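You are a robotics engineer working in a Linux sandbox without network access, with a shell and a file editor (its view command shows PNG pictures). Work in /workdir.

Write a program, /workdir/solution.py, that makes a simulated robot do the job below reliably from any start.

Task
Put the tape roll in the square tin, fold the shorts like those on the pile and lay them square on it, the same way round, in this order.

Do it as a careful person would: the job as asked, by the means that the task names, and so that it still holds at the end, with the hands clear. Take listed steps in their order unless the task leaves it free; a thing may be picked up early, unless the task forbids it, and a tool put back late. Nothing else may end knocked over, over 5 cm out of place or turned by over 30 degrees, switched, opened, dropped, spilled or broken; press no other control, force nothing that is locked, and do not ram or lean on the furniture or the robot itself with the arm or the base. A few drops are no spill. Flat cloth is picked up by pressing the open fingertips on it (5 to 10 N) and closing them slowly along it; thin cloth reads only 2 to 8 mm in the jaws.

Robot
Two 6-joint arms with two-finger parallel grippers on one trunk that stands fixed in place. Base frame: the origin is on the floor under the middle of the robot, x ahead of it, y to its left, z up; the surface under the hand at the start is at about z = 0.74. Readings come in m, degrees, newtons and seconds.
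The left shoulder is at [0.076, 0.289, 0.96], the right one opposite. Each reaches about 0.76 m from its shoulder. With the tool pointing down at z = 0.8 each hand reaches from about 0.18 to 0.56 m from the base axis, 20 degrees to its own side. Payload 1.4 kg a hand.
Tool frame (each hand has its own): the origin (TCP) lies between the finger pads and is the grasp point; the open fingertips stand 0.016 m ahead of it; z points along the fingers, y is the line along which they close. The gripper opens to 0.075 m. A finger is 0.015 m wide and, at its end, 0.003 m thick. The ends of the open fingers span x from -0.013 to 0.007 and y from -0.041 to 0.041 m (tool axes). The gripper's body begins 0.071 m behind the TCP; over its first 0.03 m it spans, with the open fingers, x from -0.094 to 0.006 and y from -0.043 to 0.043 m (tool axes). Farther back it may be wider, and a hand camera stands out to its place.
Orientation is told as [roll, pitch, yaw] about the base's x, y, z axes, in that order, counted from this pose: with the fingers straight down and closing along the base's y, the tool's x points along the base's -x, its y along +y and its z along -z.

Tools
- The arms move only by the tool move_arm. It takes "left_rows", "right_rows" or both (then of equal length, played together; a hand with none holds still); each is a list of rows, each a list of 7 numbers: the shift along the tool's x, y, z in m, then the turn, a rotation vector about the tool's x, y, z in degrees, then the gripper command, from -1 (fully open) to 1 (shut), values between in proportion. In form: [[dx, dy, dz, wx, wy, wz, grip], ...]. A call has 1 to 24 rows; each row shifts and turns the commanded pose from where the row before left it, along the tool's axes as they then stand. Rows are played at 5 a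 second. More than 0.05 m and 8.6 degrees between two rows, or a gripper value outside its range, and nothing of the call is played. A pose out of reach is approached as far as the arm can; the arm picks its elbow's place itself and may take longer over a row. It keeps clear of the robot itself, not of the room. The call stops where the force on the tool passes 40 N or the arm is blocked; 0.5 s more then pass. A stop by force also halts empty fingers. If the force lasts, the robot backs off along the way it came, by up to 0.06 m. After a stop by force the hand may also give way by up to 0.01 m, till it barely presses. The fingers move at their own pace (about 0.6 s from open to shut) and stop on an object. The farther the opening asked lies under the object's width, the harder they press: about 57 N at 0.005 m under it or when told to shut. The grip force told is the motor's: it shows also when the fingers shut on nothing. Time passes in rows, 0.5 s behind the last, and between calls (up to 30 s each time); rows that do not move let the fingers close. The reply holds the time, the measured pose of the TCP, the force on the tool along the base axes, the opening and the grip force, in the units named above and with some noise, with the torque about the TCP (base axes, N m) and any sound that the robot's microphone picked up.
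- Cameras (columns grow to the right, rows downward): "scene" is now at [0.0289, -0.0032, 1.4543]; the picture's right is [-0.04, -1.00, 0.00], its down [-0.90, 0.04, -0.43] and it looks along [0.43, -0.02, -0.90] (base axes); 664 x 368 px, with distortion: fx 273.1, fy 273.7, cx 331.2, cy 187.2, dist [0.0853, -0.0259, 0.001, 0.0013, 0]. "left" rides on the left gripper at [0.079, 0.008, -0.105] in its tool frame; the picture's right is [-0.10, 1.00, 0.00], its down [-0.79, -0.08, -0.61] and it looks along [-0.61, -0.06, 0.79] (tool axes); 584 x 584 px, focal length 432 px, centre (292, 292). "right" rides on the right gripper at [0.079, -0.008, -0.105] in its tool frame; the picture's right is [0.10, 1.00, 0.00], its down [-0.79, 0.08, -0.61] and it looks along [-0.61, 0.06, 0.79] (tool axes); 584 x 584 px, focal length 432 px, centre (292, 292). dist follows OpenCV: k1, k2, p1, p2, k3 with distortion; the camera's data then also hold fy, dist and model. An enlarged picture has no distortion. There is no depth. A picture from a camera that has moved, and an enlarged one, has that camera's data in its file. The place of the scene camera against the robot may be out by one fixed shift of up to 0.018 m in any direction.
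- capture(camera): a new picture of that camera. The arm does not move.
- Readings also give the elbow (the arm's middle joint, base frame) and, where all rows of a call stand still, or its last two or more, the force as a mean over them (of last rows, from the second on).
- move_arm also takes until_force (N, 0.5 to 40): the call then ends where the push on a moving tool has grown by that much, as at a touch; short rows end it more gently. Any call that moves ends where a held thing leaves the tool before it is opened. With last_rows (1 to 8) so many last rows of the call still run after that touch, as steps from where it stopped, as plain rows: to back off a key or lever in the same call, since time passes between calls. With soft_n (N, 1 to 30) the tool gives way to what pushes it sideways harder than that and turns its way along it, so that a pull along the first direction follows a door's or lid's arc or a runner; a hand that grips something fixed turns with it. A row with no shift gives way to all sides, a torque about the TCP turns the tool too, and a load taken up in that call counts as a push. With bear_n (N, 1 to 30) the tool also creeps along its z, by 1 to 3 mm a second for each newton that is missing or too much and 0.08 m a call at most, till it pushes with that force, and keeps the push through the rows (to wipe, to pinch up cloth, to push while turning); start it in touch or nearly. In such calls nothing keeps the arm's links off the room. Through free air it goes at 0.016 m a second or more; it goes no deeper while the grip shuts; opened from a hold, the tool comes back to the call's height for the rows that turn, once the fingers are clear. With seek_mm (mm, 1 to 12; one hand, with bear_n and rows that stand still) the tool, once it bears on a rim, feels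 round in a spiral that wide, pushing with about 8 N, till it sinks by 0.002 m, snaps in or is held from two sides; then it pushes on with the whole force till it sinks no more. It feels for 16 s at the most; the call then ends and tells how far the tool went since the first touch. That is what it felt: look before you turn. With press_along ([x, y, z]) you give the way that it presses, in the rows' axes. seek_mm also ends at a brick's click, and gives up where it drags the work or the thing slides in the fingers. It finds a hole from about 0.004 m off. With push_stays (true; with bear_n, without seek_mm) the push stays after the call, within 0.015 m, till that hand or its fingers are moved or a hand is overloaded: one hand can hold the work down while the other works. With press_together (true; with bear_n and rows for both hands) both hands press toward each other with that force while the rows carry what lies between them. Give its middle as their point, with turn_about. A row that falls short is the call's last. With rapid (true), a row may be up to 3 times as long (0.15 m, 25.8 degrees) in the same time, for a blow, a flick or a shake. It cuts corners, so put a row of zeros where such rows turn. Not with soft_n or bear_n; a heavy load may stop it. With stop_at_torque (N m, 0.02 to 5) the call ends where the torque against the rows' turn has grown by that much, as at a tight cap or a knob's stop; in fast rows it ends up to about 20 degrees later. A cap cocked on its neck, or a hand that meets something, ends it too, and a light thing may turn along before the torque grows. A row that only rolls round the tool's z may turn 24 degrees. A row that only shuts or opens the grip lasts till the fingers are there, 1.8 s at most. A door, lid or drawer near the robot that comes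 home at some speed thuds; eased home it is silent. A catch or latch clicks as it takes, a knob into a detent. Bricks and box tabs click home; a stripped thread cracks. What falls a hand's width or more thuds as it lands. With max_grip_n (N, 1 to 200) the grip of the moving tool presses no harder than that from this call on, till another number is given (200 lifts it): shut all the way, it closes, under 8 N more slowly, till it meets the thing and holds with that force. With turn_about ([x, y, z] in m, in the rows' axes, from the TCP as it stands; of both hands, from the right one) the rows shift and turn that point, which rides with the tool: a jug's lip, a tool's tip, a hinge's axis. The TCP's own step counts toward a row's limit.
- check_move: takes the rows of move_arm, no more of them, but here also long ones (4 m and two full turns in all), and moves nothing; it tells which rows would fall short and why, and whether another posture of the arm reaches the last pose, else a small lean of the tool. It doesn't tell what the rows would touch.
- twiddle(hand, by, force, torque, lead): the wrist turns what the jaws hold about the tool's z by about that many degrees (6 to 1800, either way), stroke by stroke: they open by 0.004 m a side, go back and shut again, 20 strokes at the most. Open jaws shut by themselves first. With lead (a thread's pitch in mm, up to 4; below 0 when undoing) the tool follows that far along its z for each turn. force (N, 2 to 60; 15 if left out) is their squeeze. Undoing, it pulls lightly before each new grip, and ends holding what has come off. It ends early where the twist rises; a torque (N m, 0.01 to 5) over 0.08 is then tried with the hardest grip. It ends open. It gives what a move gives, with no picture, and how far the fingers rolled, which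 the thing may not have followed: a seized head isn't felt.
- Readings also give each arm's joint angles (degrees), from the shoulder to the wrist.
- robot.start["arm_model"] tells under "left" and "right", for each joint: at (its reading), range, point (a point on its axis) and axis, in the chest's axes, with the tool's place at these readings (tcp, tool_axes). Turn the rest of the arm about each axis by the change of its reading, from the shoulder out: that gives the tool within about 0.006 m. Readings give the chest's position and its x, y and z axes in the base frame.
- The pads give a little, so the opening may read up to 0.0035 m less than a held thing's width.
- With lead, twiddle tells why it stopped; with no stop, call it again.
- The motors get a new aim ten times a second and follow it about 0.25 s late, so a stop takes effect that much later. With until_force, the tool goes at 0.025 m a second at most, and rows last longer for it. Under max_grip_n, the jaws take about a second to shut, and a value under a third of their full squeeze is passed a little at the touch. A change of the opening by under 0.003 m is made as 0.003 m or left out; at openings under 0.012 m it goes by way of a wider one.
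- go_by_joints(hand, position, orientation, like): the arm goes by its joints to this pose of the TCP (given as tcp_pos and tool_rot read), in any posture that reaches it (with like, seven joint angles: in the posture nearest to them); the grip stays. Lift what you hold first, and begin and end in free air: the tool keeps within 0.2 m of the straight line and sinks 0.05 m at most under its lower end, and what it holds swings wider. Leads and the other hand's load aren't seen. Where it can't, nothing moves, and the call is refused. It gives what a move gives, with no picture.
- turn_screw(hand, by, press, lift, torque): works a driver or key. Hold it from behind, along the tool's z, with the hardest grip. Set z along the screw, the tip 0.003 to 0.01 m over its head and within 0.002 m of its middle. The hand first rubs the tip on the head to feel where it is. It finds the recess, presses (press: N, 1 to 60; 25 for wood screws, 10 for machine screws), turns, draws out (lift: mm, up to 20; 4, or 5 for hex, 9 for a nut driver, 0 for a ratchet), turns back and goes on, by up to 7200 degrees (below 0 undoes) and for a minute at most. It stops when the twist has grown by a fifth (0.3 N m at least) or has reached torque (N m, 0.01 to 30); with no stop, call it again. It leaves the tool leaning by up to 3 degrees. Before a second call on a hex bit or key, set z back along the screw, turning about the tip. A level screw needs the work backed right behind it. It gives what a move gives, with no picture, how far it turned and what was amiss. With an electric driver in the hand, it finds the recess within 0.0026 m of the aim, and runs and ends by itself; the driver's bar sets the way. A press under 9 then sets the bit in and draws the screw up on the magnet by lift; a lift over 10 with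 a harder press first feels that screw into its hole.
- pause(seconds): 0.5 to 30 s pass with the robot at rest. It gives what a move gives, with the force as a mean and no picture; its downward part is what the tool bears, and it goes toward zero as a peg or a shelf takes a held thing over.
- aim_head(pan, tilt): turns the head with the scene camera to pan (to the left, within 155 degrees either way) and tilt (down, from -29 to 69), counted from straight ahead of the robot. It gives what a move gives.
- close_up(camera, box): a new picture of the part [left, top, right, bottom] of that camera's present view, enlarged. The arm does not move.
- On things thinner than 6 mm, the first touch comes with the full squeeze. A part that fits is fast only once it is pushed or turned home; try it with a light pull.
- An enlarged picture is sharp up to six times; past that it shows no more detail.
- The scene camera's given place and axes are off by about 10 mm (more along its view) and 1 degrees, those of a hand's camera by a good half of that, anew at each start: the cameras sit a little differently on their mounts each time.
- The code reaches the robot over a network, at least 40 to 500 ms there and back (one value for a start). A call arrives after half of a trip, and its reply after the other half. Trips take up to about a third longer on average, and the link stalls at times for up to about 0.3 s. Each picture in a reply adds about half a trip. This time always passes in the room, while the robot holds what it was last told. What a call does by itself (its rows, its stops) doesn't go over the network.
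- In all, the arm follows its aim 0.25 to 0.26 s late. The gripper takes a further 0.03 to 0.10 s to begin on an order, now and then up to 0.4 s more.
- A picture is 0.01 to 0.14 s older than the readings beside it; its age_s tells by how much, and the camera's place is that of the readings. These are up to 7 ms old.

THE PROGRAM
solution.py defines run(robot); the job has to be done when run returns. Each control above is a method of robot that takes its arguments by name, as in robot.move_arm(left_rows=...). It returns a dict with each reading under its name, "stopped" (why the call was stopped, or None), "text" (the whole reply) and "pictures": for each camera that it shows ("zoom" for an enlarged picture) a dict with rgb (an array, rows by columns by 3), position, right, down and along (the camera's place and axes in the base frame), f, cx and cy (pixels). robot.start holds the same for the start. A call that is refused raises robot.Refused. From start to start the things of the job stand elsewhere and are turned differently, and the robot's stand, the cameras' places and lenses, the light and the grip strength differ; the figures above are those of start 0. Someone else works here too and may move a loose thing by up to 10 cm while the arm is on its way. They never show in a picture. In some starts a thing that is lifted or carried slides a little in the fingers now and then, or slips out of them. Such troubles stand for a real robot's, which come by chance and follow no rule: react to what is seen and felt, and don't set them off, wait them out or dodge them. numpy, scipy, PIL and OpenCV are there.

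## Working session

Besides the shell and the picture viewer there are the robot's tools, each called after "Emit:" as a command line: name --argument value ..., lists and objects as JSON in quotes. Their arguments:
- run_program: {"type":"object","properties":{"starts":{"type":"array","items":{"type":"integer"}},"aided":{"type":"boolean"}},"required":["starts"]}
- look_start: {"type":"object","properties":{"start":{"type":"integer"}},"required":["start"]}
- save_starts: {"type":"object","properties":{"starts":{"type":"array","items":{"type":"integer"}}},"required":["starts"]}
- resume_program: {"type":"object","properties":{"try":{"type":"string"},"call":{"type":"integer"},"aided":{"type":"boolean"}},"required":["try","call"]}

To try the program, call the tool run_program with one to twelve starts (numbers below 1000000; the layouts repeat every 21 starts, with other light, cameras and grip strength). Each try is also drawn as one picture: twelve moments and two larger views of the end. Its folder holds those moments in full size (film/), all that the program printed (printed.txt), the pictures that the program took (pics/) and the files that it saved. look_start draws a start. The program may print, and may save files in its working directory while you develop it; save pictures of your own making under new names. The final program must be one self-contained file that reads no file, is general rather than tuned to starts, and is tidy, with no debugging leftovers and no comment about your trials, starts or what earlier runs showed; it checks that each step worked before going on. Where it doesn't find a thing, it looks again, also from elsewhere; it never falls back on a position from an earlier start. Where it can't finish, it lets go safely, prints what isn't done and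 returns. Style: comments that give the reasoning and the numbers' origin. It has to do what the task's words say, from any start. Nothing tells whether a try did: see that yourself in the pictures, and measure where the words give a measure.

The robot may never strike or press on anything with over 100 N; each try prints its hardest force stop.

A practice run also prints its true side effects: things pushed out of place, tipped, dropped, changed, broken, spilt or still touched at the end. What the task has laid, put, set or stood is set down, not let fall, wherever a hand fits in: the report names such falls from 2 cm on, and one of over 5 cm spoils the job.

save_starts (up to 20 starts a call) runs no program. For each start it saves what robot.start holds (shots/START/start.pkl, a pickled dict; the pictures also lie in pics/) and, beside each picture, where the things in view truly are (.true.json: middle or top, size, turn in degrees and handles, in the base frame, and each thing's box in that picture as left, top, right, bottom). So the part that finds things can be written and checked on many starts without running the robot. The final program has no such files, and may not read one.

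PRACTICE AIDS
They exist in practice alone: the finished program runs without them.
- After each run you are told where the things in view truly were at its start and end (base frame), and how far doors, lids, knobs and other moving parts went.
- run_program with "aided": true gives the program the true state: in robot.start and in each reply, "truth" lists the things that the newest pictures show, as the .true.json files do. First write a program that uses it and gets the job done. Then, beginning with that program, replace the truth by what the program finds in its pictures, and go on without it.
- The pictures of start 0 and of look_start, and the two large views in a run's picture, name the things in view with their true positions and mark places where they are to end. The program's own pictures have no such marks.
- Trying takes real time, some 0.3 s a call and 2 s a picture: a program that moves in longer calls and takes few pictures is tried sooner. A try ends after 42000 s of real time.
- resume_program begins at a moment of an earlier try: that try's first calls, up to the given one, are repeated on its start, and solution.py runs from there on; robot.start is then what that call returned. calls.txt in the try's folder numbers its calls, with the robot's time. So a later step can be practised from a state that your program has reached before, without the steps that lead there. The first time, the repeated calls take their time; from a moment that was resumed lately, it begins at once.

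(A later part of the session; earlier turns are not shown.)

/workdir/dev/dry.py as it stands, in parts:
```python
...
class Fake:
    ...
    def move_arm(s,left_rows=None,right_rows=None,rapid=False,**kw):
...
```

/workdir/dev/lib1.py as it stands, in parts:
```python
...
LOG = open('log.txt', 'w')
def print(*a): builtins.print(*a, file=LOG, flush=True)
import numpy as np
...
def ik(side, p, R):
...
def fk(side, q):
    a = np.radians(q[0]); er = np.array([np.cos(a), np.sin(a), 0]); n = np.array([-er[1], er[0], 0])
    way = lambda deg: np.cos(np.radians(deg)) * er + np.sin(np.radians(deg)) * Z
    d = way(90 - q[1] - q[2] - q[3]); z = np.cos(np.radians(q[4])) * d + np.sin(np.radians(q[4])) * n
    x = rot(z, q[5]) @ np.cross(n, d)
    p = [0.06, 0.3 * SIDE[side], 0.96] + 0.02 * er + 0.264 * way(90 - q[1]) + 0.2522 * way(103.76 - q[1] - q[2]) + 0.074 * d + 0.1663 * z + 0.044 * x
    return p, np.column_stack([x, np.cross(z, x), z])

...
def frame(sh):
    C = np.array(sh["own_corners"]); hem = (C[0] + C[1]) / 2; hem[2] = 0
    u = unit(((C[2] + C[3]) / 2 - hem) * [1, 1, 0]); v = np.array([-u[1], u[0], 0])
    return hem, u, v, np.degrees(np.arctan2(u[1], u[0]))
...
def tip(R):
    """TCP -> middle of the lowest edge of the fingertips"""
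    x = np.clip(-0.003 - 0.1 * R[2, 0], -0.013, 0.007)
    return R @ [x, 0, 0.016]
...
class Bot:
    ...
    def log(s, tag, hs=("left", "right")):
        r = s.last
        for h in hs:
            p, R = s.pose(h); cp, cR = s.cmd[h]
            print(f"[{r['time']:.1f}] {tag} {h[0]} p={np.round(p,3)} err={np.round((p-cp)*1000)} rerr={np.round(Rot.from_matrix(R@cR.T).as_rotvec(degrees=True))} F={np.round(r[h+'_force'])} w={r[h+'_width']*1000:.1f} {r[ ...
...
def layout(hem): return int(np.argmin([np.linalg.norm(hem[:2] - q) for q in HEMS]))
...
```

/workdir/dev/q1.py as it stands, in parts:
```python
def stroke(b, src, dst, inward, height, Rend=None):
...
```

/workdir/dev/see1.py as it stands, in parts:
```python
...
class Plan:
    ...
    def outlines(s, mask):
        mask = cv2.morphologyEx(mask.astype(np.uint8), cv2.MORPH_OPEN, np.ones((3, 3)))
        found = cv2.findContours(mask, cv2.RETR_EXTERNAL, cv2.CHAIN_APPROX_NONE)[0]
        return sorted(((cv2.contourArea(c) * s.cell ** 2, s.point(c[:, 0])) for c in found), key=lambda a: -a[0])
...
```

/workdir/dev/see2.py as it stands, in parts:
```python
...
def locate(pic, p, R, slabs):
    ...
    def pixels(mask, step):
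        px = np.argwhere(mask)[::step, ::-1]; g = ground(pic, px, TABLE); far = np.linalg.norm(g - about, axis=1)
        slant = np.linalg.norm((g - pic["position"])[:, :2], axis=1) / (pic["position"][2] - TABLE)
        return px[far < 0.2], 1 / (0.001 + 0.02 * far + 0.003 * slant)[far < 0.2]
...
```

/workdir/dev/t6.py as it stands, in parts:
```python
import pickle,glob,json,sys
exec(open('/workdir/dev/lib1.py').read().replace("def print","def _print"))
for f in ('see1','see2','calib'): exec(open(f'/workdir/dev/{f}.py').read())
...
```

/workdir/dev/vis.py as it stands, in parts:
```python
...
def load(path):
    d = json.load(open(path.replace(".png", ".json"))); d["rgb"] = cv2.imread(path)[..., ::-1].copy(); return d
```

Emit:
run_program --starts '[8,19]' --aided true

```text
start 8: the program ran to its end; ended at 58 s after 42 calls; force stops 0; side effects: none; picture: runs/016_start8/film.png
truly, at the start (base frame, m): tape roll middle [0.397, -0.055, 0.749], turned 12.0 degrees; tin top [0.491, -0.241, 0.744], turned -76.0 degrees; blue work shorts middle [0.477, 0.333, 0.743], its own corners (two of the hem, then the upper outer ends) [[0.17, 0.584, 0.747], [0.322, -0.032, 0.746], [0.759, 0.198, 0.747], [0.665, 0.579, 0.751]], the middle of its top edge [0.712, 0.39, 0.742], 100% lying open; square tin middle [0.491, -0.241, 0.755], turned -76.0 degrees
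truly, at the end (base frame, m): tape roll middle [0.397, -0.055, 0.749], turned 12.0 degrees; tin top [0.491, -0.241, 0.744], turned -76.0 degrees; blue work shorts middle [0.477, 0.333, 0.743], its own corners (two of the hem, then the upper outer ends) [[0.17, 0.584, 0.747], [0.322, -0.032, 0.746], [0.759, 0.198, 0.747], [0.665, 0.579, 0.751]], the middle of its top edge [0.712, 0.39, 0.742], 100% lying open; square tin middle [0.491, -0.241, 0.755], turned -76.0 degrees; folded work shorts middle [0.747, -0.087, 0.764], turned -78.0 degrees; folded work shorts middle [0.742, -0.1, 0.748], turned -80.0 degrees; blue fan middle [0.837, -0.683, 0.748], turned -76.0 degrees

start 19: the program ran to its end; ended at 55 s after 42 calls; force stops 2, the hardest at 44 N; side effects: none; picture: runs/016_start19/film.png
truly, at the start (base frame, m): tape roll middle [0.459, -0.12, 0.749], turned 123.0 degrees; tin top [0.455, -0.255, 0.744], turned -85.0 degrees; blue work shorts middle [0.532, 0.313, 0.743], its own corners (two of the hem, then the upper outer ends) [[0.268, 0.609, 0.747], [0.321, -0.023, 0.746], [0.789, 0.135, 0.747], [0.756, 0.527, 0.751]], the middle of its top edge [0.773, 0.333, 0.742], 100% lying open; square tin middle [0.455, -0.255, 0.755], turned -85.0 degrees
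truly, at the end (base frame, m): tape roll middle [0.459, -0.12, 0.749], turned 123.0 degrees; tin top [0.455, -0.255, 0.744], turned -85.0 degrees; blue work shorts middle [0.532, 0.313, 0.743], its own corners (two of the hem, then the upper outer ends) [[0.268, 0.609, 0.747], [0.321, -0.023, 0.746], [0.789, 0.135, 0.747], [0.756, 0.527, 0.751]], the middle of its top edge [0.773, 0.333, 0.742], 100% lying open; square tin middle [0.455, -0.255, 0.755], turned -85.0 degrees; folded work shorts middle [0.776, -0.114, 0.764], turned -87.0 degrees; folded work shorts middle [0.769, -0.125, 0.748], turned -89.0 degrees
```

```bash
cd /workdir && cat > /tmp/k.py <<'E'
import pickle
exec(open('/workdir/dev/lib1.py').read().replace("def print","def _print"))
for k in (8,19):
    D=pickle.load(open(f'runs/016_start{k}/d.pkl','rb')); E=[];T=[]
    for cmd,pose,F,M in D:
        q=ik('right',*pose)[0]; e=q-ik('right',*cmd)[0]
        f=lambda q:(lambda p,R:p+tip(R))(*fk('right',q))
        J=np.array([(f(q+0.01*d)-f(q-0.01*d))/np.radians(0.02) for d in np.eye(6)]); E.append(e); T.append(J@F)
    E=np.array(E);T=np.array(T)
    for j in range(5):
        a,c=np.polyfit(T[:,j],E[:,j],1); print(k,j+1,'deg/Nm',round(a,2),'K',round(57.3/a,1),'off',round(c,2),'rms',np.std(E[:,j]-a*T[:,j]-c).round(2),'range',np.ptp(T[:,j]).round(1))
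    print([round((pose[0]+tip(pose[1]))[2],4) for _,pose,_,_ in D]); print([round(F[2]) for _,_,F,_ in D])
E
python /tmp/k.py
```

```text
8 1 deg/Nm 0.54 K 106.6 off 0.05 rms 0.2 range 2.2
8 2 deg/Nm 0.77 K 74.5 off -0.3 rms 0.24 range 8.8
8 3 deg/Nm 0.31 K 184.7 off 0.04 rms 0.38 range 1.9
8 4 deg/Nm 2.51 K 22.8 off 0.81 rms 1.01 range 1.9
8 5 deg/Nm 2.2 K 26.1 off -0.02 rms 0.53 range 1.4
[np.float64(0.7631), np.float64(0.7363), np.float64(0.7269), np.float64(0.7174), np.float64(0.7628), np.float64(0.7375), np.float64(0.7273), np.float64(0.7176), np.float64(0.7617), np.float64(0.7366), np.float64(0.727), np.float64(0.7185), np.float64(0.7635), np.float64(0.7397), np.float64(0.7393), np.float64(0.7387), np.float64(0.7671), np.float64(0.7414), np.float64(0.74), np.float64(0.7385), np.float64(0.7681), np.float64(0.7425), np.float64(0.741), np.float64(0.7396)]
[1, 2, 2, 2, 0, 2, 3, 1, 2, 3, 2, 4, 1, 5, 11, 20, 2, 8, 19, 32, 2, 2, 11, 23]
19 1 deg/Nm 0.29 K 194.9 off -0.06 rms 0.29 range 1.9
19 2 deg/Nm 0.73 K 78.6 off -0.11 rms 0.49 range 6.1
19 3 deg/Nm 0.61 K 93.9 off 0.08 rms 0.41 range 2.7
19 4 deg/Nm 2.7 K 21.3 off 0.42 rms 1.15 range 2.2
19 5 deg/Nm 2.24 K 25.6 off 0.21 rms 0.53 range 1.2
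[np.float64(0.7635), np.float64(0.7393), np.float64(0.7389), np.float64(0.7383), np.float64(0.7622), np.float64(0.7375), np.float64(0.7368), np.float64(0.7361), np.float64(0.7625), np.float64(0.7402), np.float64(0.7393), np.float64(0.7406), np.float64(0.762), np.float64(0.7416), np.float64(0.7413), np.float64(0.7412), np.float64(0.7642), np.float64(0.7436), np.float64(0.7425), np.float64(0.7445), np.float64(0.7644), np.float64(0.7383), np.float64(0.7373), np.float64(0.7363)]
[1, 8, 14, 25, 3, 7, 16, 28, 1, 7, 27, 5, 3, 10, 15, 23, 2, 11, 21, 2, 1, 2, 9, 14]
```

```bash
mkdir -p /workdir/src && cd /workdir/src && cat > a_geometry.py <<'E'
"""Put the tape roll in the tin, fold the shorts and lay them on the pile.

The shorts on the pile are folded twice: one leg over the other, then the legs
under the seat, so that the waistband shows on top at the far side. The left
hand makes the first fold in one stroke. For the second, both hands pinch up
the fold line and lift it, so that seat and legs hang side by side, and spread
them on the pile from its far edge toward the robot.

The scene camera gives the layout. It and the arms' readings are each out by
centimetres, so before every contact the hand's own camera tells where the
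fingertips really are against the thing to be touched.

Lengths are in m, angles in degrees, places in the base frame. A pose is
(point, R): the middle of the fingertips' lower edge and the tool's axes.
"""
import re

import cv2
import numpy as np
from scipy.ndimage import map_coordinates
from scipy.optimize import least_squares
from scipy.spatial import cKDTree
from scipy.spatial.transform import Rotation

TABLE = 0.74
OPEN = 0.075
Z = np.array([0.0, 0.0, 1.0])
DOWN = np.diag([-1.0, 1.0, -1.0])  # the tool's axes at roll, pitch and yaw 0
SIDE = {"left": 1.0, "right": -1.0}


class Failed(Exception):
    """A step could not be done; the text says why."""


# ------------------------------------------------------------------ geometry

def norm(v):
    return np.linalg.norm(v, axis=-1)


def at(point, z):
    return np.array([point[0], point[1], z], float)


def axes(heading):
    """The level unit vectors along a heading and to the left of it."""
    c, s = np.cos(np.radians(heading)), np.sin(np.radians(heading))
    return np.array([c, s, 0.0]), np.array([-s, c, 0.0])


def heading_of(v):
    return np.degrees(np.arctan2(v[1], v[0]))


def rot(axis, degrees):
    return Rotation.from_rotvec(np.asarray(axis) / norm(axis) * degrees, degrees=True).as_matrix()


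def turn_between(A, B):
    """The rotation vector from axes A to axes B, in A's axes."""
    return Rotation.from_matrix(A.T @ B).as_rotvec(degrees=True)


def slerp(A, B, t):
    return A @ Rotation.from_rotvec(t * turn_between(A, B), degrees=True).as_matrix()


def tool(heading, lean=0.0, roll=0.0):
    """Fingers down, their tips leaning toward a heading, rolled about themselves."""
    return rot(Z, heading) @ rot([0, 1, 0], -lean) @ rot(Z, roll) @ DOWN


def tip(R):
    """From the TCP to the lowest part of the fingers' ends (x -0.013 to 0.007, z 0.016)."""
    return R @ [np.clip(-0.003 - 0.1 * R[2, 0], -0.013, 0.007), 0, 0.016]


# ---------------------------------------------------------------- kinematics

# Link lengths and joint ranges, read off robot.start["arm_model"].
SHOULDER, UPPER_ARM, FOREARM, WRIST, HAND, HAND_OFFSET = 0.02, 0.264, 0.2522, 0.074, 0.1663, 0.044
ELBOW_STRAIGHT = 13.76
LOWEST = np.array([-150, -85, 0, -84, -84, -115])
HIGHEST = np.array([150, 116, 172, 84, 84, 115])
# Shoulder to wrist is 0.516 with a straight elbow. Plans keep some of that in hand.
EASY, FULL = 0.495, 0.511
STIFFNESS = np.array([80, 80, 80, 20, 20, 20])  # N m/rad: the joints' give under a press


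def base(hand):
    return np.array([0.06, 0.3 * SIDE[hand], 0.96])


def bearing(hand, point):
    return heading_of(point - base(hand))


def joints(hand, point, R):
    """The joint angles for a pose, and the stretch from shoulder to wrist that it takes."""
    wrist = point - tip(R) - HAND * R[:, 2] - HAND_OFFSET * R[:, 0] - base(hand)
    out, across = axes(heading_of(wrist))
    sideways = R[:, 2] @ across
    link = R[:, 2] - sideways * across
    link /= norm(link)
    r, h = (wrist - WRIST * link) @ out - SHOULDER, (wrist - WRIST * link)[2]
    stretch, a, b = np.hypot(r, h), UPPER_ARM, FOREARM
    rise = np.arctan2(h, r) + np.arccos(np.clip((a * a + stretch ** 2 - b * b) / (2 * a * stretch), -1, 1))
    bend = np.arccos(np.clip((stretch ** 2 - a * a - b * b) / (2 * a * b), -1, 1))
    q2, q3 = 90 - np.degrees(rise), ELBOW_STRAIGHT + np.degrees(bend)
    q4 = np.degrees(np.arctan2(-link[2], link @ out)) + 90 - q2 - q3
    x = np.cross(across, link)
    q6 = np.degrees(np.arctan2(np.cross(x, R[:, 0]) @ R[:, 2], x @ R[:, 0]))
    return np.array([heading_of(wrist), q2, q3, q4, np.degrees(np.arcsin(sideways)), q6]), stretch


def pose_at(hand, q):
    out, across = axes(q[0])
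    upper, fore, link = (rot(across, -rise) @ out for rise in
                         (90 - q[1], 90 + ELBOW_STRAIGHT - q[1] - q[2], 90 - q[1] - q[2] - q[3]))
    z = np.cos(np.radians(q[4])) * link + np.sin(np.radians(q[4])) * across
    x = rot(z, q[5]) @ np.cross(across, link)
    R = np.column_stack([x, np.cross(z, x), z])
    wrist = base(hand) + SHOULDER * out + UPPER_ARM * upper + FOREARM * fore + WRIST * link
    return wrist + HAND * z + HAND_OFFSET * x + tip(R), R


def reaches(hand, point, R, limit=EASY):
    q, stretch = joints(hand, point, R)
    return stretch <= limit and np.all(q > LOWEST) and np.all(q < HIGHEST)


def leaned(hand, points, R):
    """R with the fingertips leaning outward just enough to reach all the points."""
    across = axes(bearing(hand, points[0]))[1]
    for lean in range(0, 80, 2):
        if all(reaches(hand, p, rot(across, -lean) @ R) for p in points):
            return rot(across, -lean) @ R
    raise Failed(f"the {hand} hand can't reach {np.round(points[0], 2)}")


def stretched(hand, point, R, limit=EASY):
    """R turned as little as needed toward the arm's own line, or None if nothing reaches."""
    if reaches(hand, point, R, limit):
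        return R
    away = point - base(hand)
    straight = tool(bearing(hand, point) - 10 * SIDE[hand],
                    90 + np.degrees(np.arctan2(away[2], norm(away[:2]))), -90 * SIDE[hand])
    turned = (slerp(R, straight, t) for t in np.linspace(0.025, 1, 40))
    return next((Q for Q in turned if reaches(hand, point, Q, limit)), None)


def pressing(hand, point, R, force):
    """The command that makes the soft arm rest at a pose and press straight down there.

    Aiming straight below the table would also skid and tilt the fingers, since
    the wrist gives four times as easily as the shoulder.
    """
    q = joints(hand, point, R)[0]
    lever = np.array([pose_at(hand, q + d)[0][2] - pose_at(hand, q - d)[0][2] for d in np.eye(6) / 2])
    return pose_at(hand, q - np.degrees(force * np.degrees(lever) / STIFFNESS))
E
cat > b_arms.py <<'E'


# -------------------------------------------------------------------- motion

class Arms:
    """Plays paths given in the base frame. A waypoint is (point, R, opening)."""

    def __init__(self, robot):
        self.robot = robot
        self.reply = robot.pause(seconds=0.5)
        self.aim = {h: (*self.pose(h), OPEN if self.width(h) > 0.06 else 0.0) for h in SIDE}

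    def pose(self, hand):
        R = Rotation.from_euler("xyz", self.reply[hand + "_tool_rot"], degrees=True).as_matrix() @ DOWN
        return self.reply[hand + "_tcp_pos"] + tip(R), R

    def width(self, hand):
        return self.reply[hand + "_width"]

    def rows(self, paths, speed):
        """Cuts the paths into steps that move_arm takes: [(index, {hand: (row, waypoint)})]."""
        steps, last = [], dict(self.aim)
        for index, goals in enumerate(zip(*paths.values())):
            legs = {h: (last[h], goal) for h, goal in zip(paths, goals)}
            count = 1 + int(max(max(norm(q - tip(Q) - p + tip(R)) / 0.0495, norm(turn_between(R, Q)) / 8.5)
                                for (p, R, _), (q, Q, _) in legs.values()) / speed)
            for t in np.arange(1, count + 1) / count:
                step = {}
                for h, ((p, R, _), (q, Q, opening)) in legs.items():
                    way, before, S = q - tip(Q) - p + tip(R), last[h][1], slerp(R, Q, t)
                    last[h] = (p - tip(R) + t * way + tip(S), S, opening)
                    row = [*before.T @ way / count, *turn_between(before, S), np.clip(1 - 2 * opening / OPEN, -1, 1)]
                    step[h] = ([round(float(x), 6) for x in row], last[h])
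                steps.append((index, step))
        return steps

    def play(self, paths, cloth=False, **options):
        """Plays the hands' paths together and tells whether they ran to their end.

        Cloth that settles in the jaws is reported as having left them, so with
        cloth such a stop is played through; the caller checks the opening.
        """
        def eased(hand, point, R, opening):
            Q = stretched(hand, point, R, FULL)
            return point, R if Q is None else Q, opening

        paths = {h: [eased(h, *w) for w in path] for h, path in paths.items()}
        for _ in range(12):
            steps = self.rows(paths, 3 if options.get("rapid") else 1)
            batch = steps[:24]
            self.reply = self.robot.move_arm(**{h + "_rows": [s[h][0] for _, s in batch] for h in paths}, **options)
            stop = self.reply["stopped"] or next((k for k in self.reply if "out of reach" in k), None)
            if stop:
                row = re.search(r"row (\d+)", stop)
                index, step = batch[min(int(row.group(1)), len(batch)) - 1 if row else 0]
                self.aim.update({h: (*self.pose(h), step[h][1][2]) for h in paths})
                if not (cloth and "left the tool" in stop):
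                    return False
            else:
                self.aim.update({h: batch[-1][1][h][1] for h in paths})
                if len(steps) == len(batch):
                    return True
                index = steps[24][0]
            paths = {h: path[index:] for h, path in paths.items()}
        return False

    def go(self, goals, step=0.04, **options):
        """Straight lines to a waypoint for each hand, in rows of the given length."""
        count = 1 + int(max(norm(goal[0] - self.aim[h][0]) for h, goal in goals.items()) / step)
        return self.play({h: [(self.aim[h][0] + t * (p - self.aim[h][0]), slerp(self.aim[h][1], R, t), opening)
                              for t in np.arange(1, count + 1) / count]
                          for h, (p, R, opening) in goals.items()}, **options)

    def shift(self, hands, by, **options):
        return self.go({h: (self.aim[h][0] + by, *self.aim[h][1:]) for h in hands}, **options)

    def grip(self, hands, *openings, **options):
        return self.play({h: [(*self.aim[h][:2], w) for w in openings] for h in hands}, **options)

    def travel(self, goals):
        """A quick way through free air. Even steps of the joints keep within their ranges."""
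        ends = {h: (joints(h, *self.aim[h][:2])[0], joints(h, *goal[:2])[0]) for h, goal in goals.items()}
        count = 1 + int(max(np.max(abs(b - a) / [9, 11, 15, 18, 18, 22]) for a, b in ends.values()))
        paths = {h: [] for h in goals}
        for h, (a, b) in ends.items():
            start, end = self.aim[h][0], goals[h][0]
            for t in np.arange(1, count) / count:
                q = a + t * (b - a)
                arch = min(0.06, 0.3 * norm((end - start)[:2])) * np.sin(np.pi * t)
                while pose_at(h, q)[0][2] < min(start[2] + t * (end[2] - start[2]) + arch, 0.92) and q[1] > LOWEST[1]:
                    q[1] -= 1
                paths[h].append((*pose_at(h, q), goals[h][2]))
            paths[h].append(goals[h])
        return self.play(paths, rapid=True)

    def park(self, hands=SIDE):
        """Swings the open hands up and outward, out of the scene camera's view of the table."""
        goals = {h: (at(base(h) + 0.3 * axes(75 * SIDE[h])[0], 0.99), tool(75 * SIDE[h], 10), OPEN) for h in hands}
        goals = {h: goal for h, goal in goals.items() if norm(goal[0] - self.aim[h][0]) > 0.02}
        if goals and not self.travel(goals):
            for h in goals:
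                self.shift([h], 0.05 * Z)
                self.travel({h: goals[h]})
E
cat > c_vision.py <<'E'


# -------------------------------------------------------------------- vision

CELL = 0.002  # of a top view: a little finer than the scene camera's pixels on the table


def project(pic, points):
    d = np.asarray(points, float) - pic["position"]
    depth = np.maximum(d @ pic["along"], 1e-3)
    x, y = d @ pic["right"] / depth, d @ pic["down"] / depth
    if "dist" in pic:
        k1, k2, p1, p2, k3 = pic["dist"]
        r2 = np.minimum(x * x + y * y, 2.5)  # outside the picture the polynomial would fold back
        s = 1 + k1 * r2 + k2 * r2 ** 2 + k3 * r2 ** 3
        x, y = x * s + 2 * p1 * x * y + p2 * (r2 + 2 * x * x), y * s + p1 * (r2 + 2 * y * y) + 2 * p2 * x * y
    return np.stack([pic["f"] * x + pic["cx"], pic.get("fy", pic["f"]) * y + pic["cy"]], -1)


def ground(pic, pixels, z):
    """Where the rays through pixels of an undistorted picture meet the height z."""
    x, y = ((pixels - [pic["cx"], pic["cy"]]) / pic["f"]).T
    rays = pic["along"] + np.outer(x, pic["right"]) + np.outer(y, pic["down"])
    return pic["position"] + rays * ((z - pic["position"][2]) / np.minimum(rays[:, 2], -1e-3))[:, None]


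def moved(pic, shift, turn=(0, 0, 0), about=(0, 0, 0)):
    """The picture with its camera shifted, and turned (in radians) about a point."""
    Q = Rotation.from_rotvec(turn).as_matrix()
    return {**pic, "position": about + Q @ (np.asarray(pic["position"]) - about) + shift,
            **{k: Q @ pic[k] for k in ("right", "down", "along")}}


def channels(rgb):
    return np.moveaxis(cv2.GaussianBlur(np.asarray(rgb, np.float32), (0, 0), 0.8), -1, 0)


def blue(rgb):
    """Cloth. The colour tests are ratios, for any light, with a floor against grain."""
    r, g, b = channels(rgb)
    return np.uint8(b - np.maximum(r, g) > 7 + 0.11 * b)


def red(rgb):
    r, g, b = channels(rgb)
    return np.uint8(r - np.maximum(g, b) > 8 + 0.3 * r)


def square(size):
    return np.ones((size, size), np.uint8)


class TopView:
    """A picture redrawn from above, as if all in it lay at the height z."""

    def __init__(self, pic, z, low=(0.05, -0.7), high=(1.05, 0.8)):
        self.low = np.array(low[:2])
        X, Y = np.meshgrid(np.arange(low[0], high[0], CELL), np.arange(low[1], high[1], CELL))
        pixels = np.float32(project(pic, np.stack([X, Y, np.full_like(X, z)], -1)))
        self.seen = np.uint8(np.all((pixels >= 0) & (pixels + 1 <= pic["rgb"].shape[1::-1]), -1))
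        self.rgb = cv2.remap(np.float32(pic["rgb"]), pixels, None, cv2.INTER_LINEAR)

    def place(self, cells):
        xy = self.low + np.asarray(cells, float) * CELL
        return np.concatenate([xy, np.zeros_like(xy[..., :1])], -1)


def find_tape(pic, **region):
    """The middle of the red ring, 0.05 across and 0.019 high, or None."""
    view = TopView(pic, TABLE + 0.01, **region)
    rings = cv2.findContours(red(view.rgb), cv2.RETR_EXTERNAL, cv2.CHAIN_APPROX_NONE)[0]
    found = []
    for ring in rings:
        m = cv2.moments(cv2.convexHull(ring))
        area = m["m00"] * CELL ** 2  # 0.002 from above, more with its side in view
        if 0.0012 < area < 0.0045 and cv2.minEnclosingCircle(ring)[1] * CELL < 0.045:
            found.append((abs(area - 0.0025), view.place([m["m10"] / m["m00"], m["m01"] / m["m00"]])))
    return min(found, key=lambda f: f[0])[1] if found else None


def find_tin(pic, least, **region):
    """The middle and heading of the tin, or None.

    Its colour is much like the table's, so it is found by its rim: four edges
    in a square of 0.108, 0.03 up, round a plain floor. Four clear edges score 1.
    """
    view = TopView(pic, TABLE + 0.03, **region)
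    usable = cv2.erode(view.seen & ~(blue(view.rgb) | red(view.rgb)), square(7))
    gy, gx = np.gradient(np.log(channels(view.rgb)[0] + 15) / 0.05)
    X, Y = np.meshgrid(*[np.arange(-40, 41) * CELL] * 2)

    def mean(contrast, where):
        return cv2.filter2D(np.float32(np.tanh(np.maximum(contrast, 0)) * usable), -1,
                            np.float32(where / where.sum()), borderType=cv2.BORDER_CONSTANT).clip(0)

    clutter = mean(np.hypot(gx, gy), np.hypot(X, Y) < 0.03)
    best = None
    for heading in range(-45, 45, 5):
        sides = [mean(abs(c * gx + s * gy) - abs(c * gy - s * gx),
                      (abs(c * X + s * Y - 0.054) < 0.0026) & (abs(c * Y - s * X) < 0.046))
                 for c, s, _ in (axes(heading + a)[0] for a in (0, 90, 180, 270))]
        _, score, _, cell = cv2.minMaxLoc(np.mean(np.sqrt(sides), axis=0) ** 2 - 0.5 * clutter)
        if score > least:
            least, best = score, (view.place(cell), heading)
    return best


class Cloth:
    """A patch of cloth in a scene picture, taken as an upright slab between two heights."""

    def __init__(self, view, contour, levels):
        self.low, self.levels = view.low, levels
        self.outline = view.place(contour[:, 0])
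        self.middle = self.outline.mean(axis=0)
        self.area = cv2.contourArea(contour) * CELL ** 2
        mask = cv2.drawContours(np.zeros_like(view.seen), [contour], 0, 1, -1)
        outside, inside = (cv2.distanceTransform(m, cv2.DIST_L2, cv2.DIST_MASK_PRECISE) for m in (1 - mask, mask))
        self.field = cv2.GaussianBlur(outside - inside, (0, 0), 1.0) * CELL

    def distance(self, points):
        """How far the points lie outside the outline; below 0 inside."""
        return map_coordinates(self.field, ((points[:, :2] - self.low) / CELL).T[::-1], order=1, mode="nearest")


def cloths(pic, low, high):
    """The garments in a scene picture, from left to right, for edges this far above the table."""
    views = [TopView(pic, TABLE + z) for z in (low, high)]
    mask = cv2.morphologyEx(blue(views[0].rgb) & blue(views[1].rgb), cv2.MORPH_OPEN, square(3))
    found = [Cloth(views[0], c, (TABLE + low, TABLE + high))
             for c in cv2.findContours(mask, cv2.RETR_EXTERNAL, cv2.CHAIN_APPROX_NONE)[0]
             if cv2.contourArea(c) * CELL ** 2 > 0.04]  # folded shorts cover 0.07 square metres
    return sorted(found, key=lambda c: -c.middle[1])


def edge(outline, out, start, end):
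    """A point on the outline's side that faces `out`, between two fractions of its breadth, and its normal."""
    along = outline @ np.cross(Z, out)
    cuts = along.min() + np.ptp(along) * np.linspace(start, end, 16)
    strips = (outline[(along >= a) & (along <= b)] for a, b in zip(cuts, cuts[1:]))
    points = np.array([strip[np.argmax(strip @ out)] for strip in strips if len(strip)])
    dx, dy, x, y = cv2.fitLine(np.float32(points[:, :2] * 1000), cv2.DIST_HUBER, 0, 0.01, 0.001)[:, 0]
    normal = np.array([dy, -dx, 0], float)
    return np.array([x, y, 0]) / 1000, normal * np.sign(normal @ out)


class Frame:
    """Level axes that lie with a garment: u toward the waistband, v to the left."""

    def __init__(self, cloth, origin, heading):
        self.cloth, self.origin, self.heading = cloth, origin, heading
        self.u, self.v = axes(heading)

    def point(self, u, v, z=TABLE):
        return at(self.origin + u * self.u + v * self.v, z)

    def coordinates(self, points):
        return (points - self.origin) @ self.u, (points - self.origin) @ self.v


def pile_frame(cloth):
    """From the pile's near left corner, where its two folds meet.

    The heading comes from the left and far sides: the near one also shows the lower pair.
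    """
    outline = cloth.outline
    u, v = axes(min(range(-44, 45), key=lambda a: np.prod(np.ptp(outline @ np.transpose(axes(a)), axis=0))))
    near, (left, to_left), (_, ahead) = edge(outline, -u, 0.1, 0.8)[0], edge(outline, v, 0.15, 0.85), edge(outline, u, 0.5, 0.92)
    heading = (heading_of(to_left) - 90 + heading_of(ahead)) / 2
    u, v = axes(heading)
    return Frame(cloth, (near @ u) * u + (left @ v) * v, heading)


def shorts_frame(cloth):
    """From the middle of the flat shorts' waist edge, along the line that they are symmetric about."""
    outline = cloth.outline
    waist, ahead = edge(outline, axes(0)[0], 0.38, 0.62)
    upper = outline[(waist - outline) @ ahead < 0.4][::3]  # the robot's own plate may hide the hems
    tree = cKDTree(outline)

    def mismatch(x):
        v = axes(x[0])[1]
        return tree.query(upper - 2 * np.outer(upper @ v - x[1], v))[0]

    across = upper @ axes(heading_of(ahead))[1]
    heading, middle = least_squares(mismatch, [heading_of(ahead), (across.max() + across.min()) / 2],
                                    x_scale=[1, 0.005], loss="soft_l1", f_scale=0.003).x
    u, v = axes(heading)
    top = outline[(abs(outline @ v - middle) < 0.15) & (outline @ u > np.max(outline @ u) - 0.04)]
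    return Frame(cloth, np.median(top @ u) * u + middle * v, heading)


def mount_error(pic, point, R):
    """How far a hand's camera sits from its given place (tool axes), or None.

    It is the shift that puts the open fingertips where they show against cloth.
    """
    tips = np.array([point - tip(R) + R @ [0.007, y, 0.016] for y in (-0.039, 0.039)])
    bright = channels(pic["rgb"]).max(axis=0)
    cloth = cv2.medianBlur(blue(pic["rgb"]), 5)
    seen = []
    for (x, y), outward in zip(project(pic, tips).astype(int), (-35, 35)):
        row, column = y + 150, x + outward  # well inside that finger
        shade = np.median(bright[row - 8:row + 8, column - 8:column + 8])
        dark = np.uint8(bright < 1.3 * shade + 30) & ~cloth
        labels = cv2.connectedComponents(cv2.morphologyEx(dark, cv2.MORPH_OPEN, square(7)))[1]
        rows, columns = np.nonzero(labels[y - 70:y + 60, x - 60:x + 60] == labels[row, column])
        if not labels[row, column] or not len(rows) or rows.min() == 0:
            return None
        seen.append([x - 60 + columns[rows < rows.min() + 4].mean(), y - 71 + rows.min()])
    fit = least_squares(lambda d: (project(moved(pic, R @ d), tips) - seen).ravel(), np.zeros(3), x_scale=0.01)
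    return fit.x if abs(fit.fun).max() < 8 else None


def free_view(pic, point, R):
    """The part of a hand's picture that its open fingers and its body leave free."""
    def pixels(corners):
        return project(pic, point - tip(R) + np.array(corners) @ R.T).astype(np.int32)

    free = np.zeros(pic["rgb"].shape[:2], np.uint8)
    free[4:pixels([[0.006, 0, -0.045]])[0, 1], 4:-4] = 1
    finger = np.array([[0.007, 0.037, 0.016], [0.007, 0.042, 0.016], [-0.013, 0.036, 0.016],
                       [-0.05, 0.034, -0.06], [0.007, 0.066, -0.045]])
    for side in (-1, 1):
        hull = cv2.convexHull(pixels(finger * [1, side, 1]))
        cv2.polylines(cv2.fillPoly(free, [hull], 0), [hull], True, 0, 30)
    return free


def locate(pic, point, R, garments):
    """Where the fingertips, read at `point`, lie among the scene picture's garments, or None.

    The hand is shifted and turned till the cloth's edges in its picture fall on their outlines.
    """
    cloth = cv2.medianBlur(blue(pic["rgb"]), 7)
    if cloth.sum() < 2000:
        return None
    bright = channels(pic["rgb"]).max(axis=0)
    # The gaps between layers are too dark to show a colour.
    cloth |= cv2.morphologyEx(cloth, cv2.MORPH_CLOSE, square(41)) & (bright < 0.5 * np.median(bright[cloth > 0]))
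    free = free_view(pic, point, R)

    def sample(mask, step):
        """Pixels near the fingers, weighted down with distance (the hand's tilt) and slant (the cloth's height)."""
        pixels = np.argwhere(mask)[::step, ::-1]
        places = ground(pic, pixels, TABLE)
        far = norm(places - point)
        slant = norm((places - pic["position"])[:, :2]) / (pic["position"][2] - TABLE)
        return pixels[far < 0.2], 1 / (0.001 + 0.02 * far + 0.003 * slant)[far < 0.2]

    spread = np.array([0.02, 0.02, 0.006, 0.04, 0.04, 0.06])  # the likely errors, in m and radians

    def distance(error, pixels):
        camera = moved(pic, *np.split(error * spread, 2), point)
        return np.min([g.distance(ground(camera, pixels, z)) for g in garments for z in g.levels], axis=0)

    (area, area_weight), (rim, weight) = sample(free, 211), sample((cv2.dilate(cloth, square(3)) - cloth) & free, 4)
    if len(rim) < 40:
        return None
    sign = np.where(cloth[area[:, 1], area[:, 0]], 1, -1)
    steps = np.arange(-3, 3.1, 0.5)
    guesses = sorted((np.array([x, y, 0, 0, 0, 0]) for x in steps for y in steps),
                     key=lambda error: np.clip(distance(error, area) * sign, 0, 0.01) @ area_weight)

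    def misfit(error):
        return np.r_[np.arctan(distance(error, rim) * weight) * np.sqrt(150 / len(rim)), error]

    error = min((least_squares(misfit, guess, max_nfev=30) for guess in guesses[:6]), key=lambda f: f.cost).x
    fitting = np.mean(abs(distance(error, rim) * weight) < 1)
    return point + (error * spread)[:3] if fitting > 0.7 else None
E
```

```text
(no output)
```

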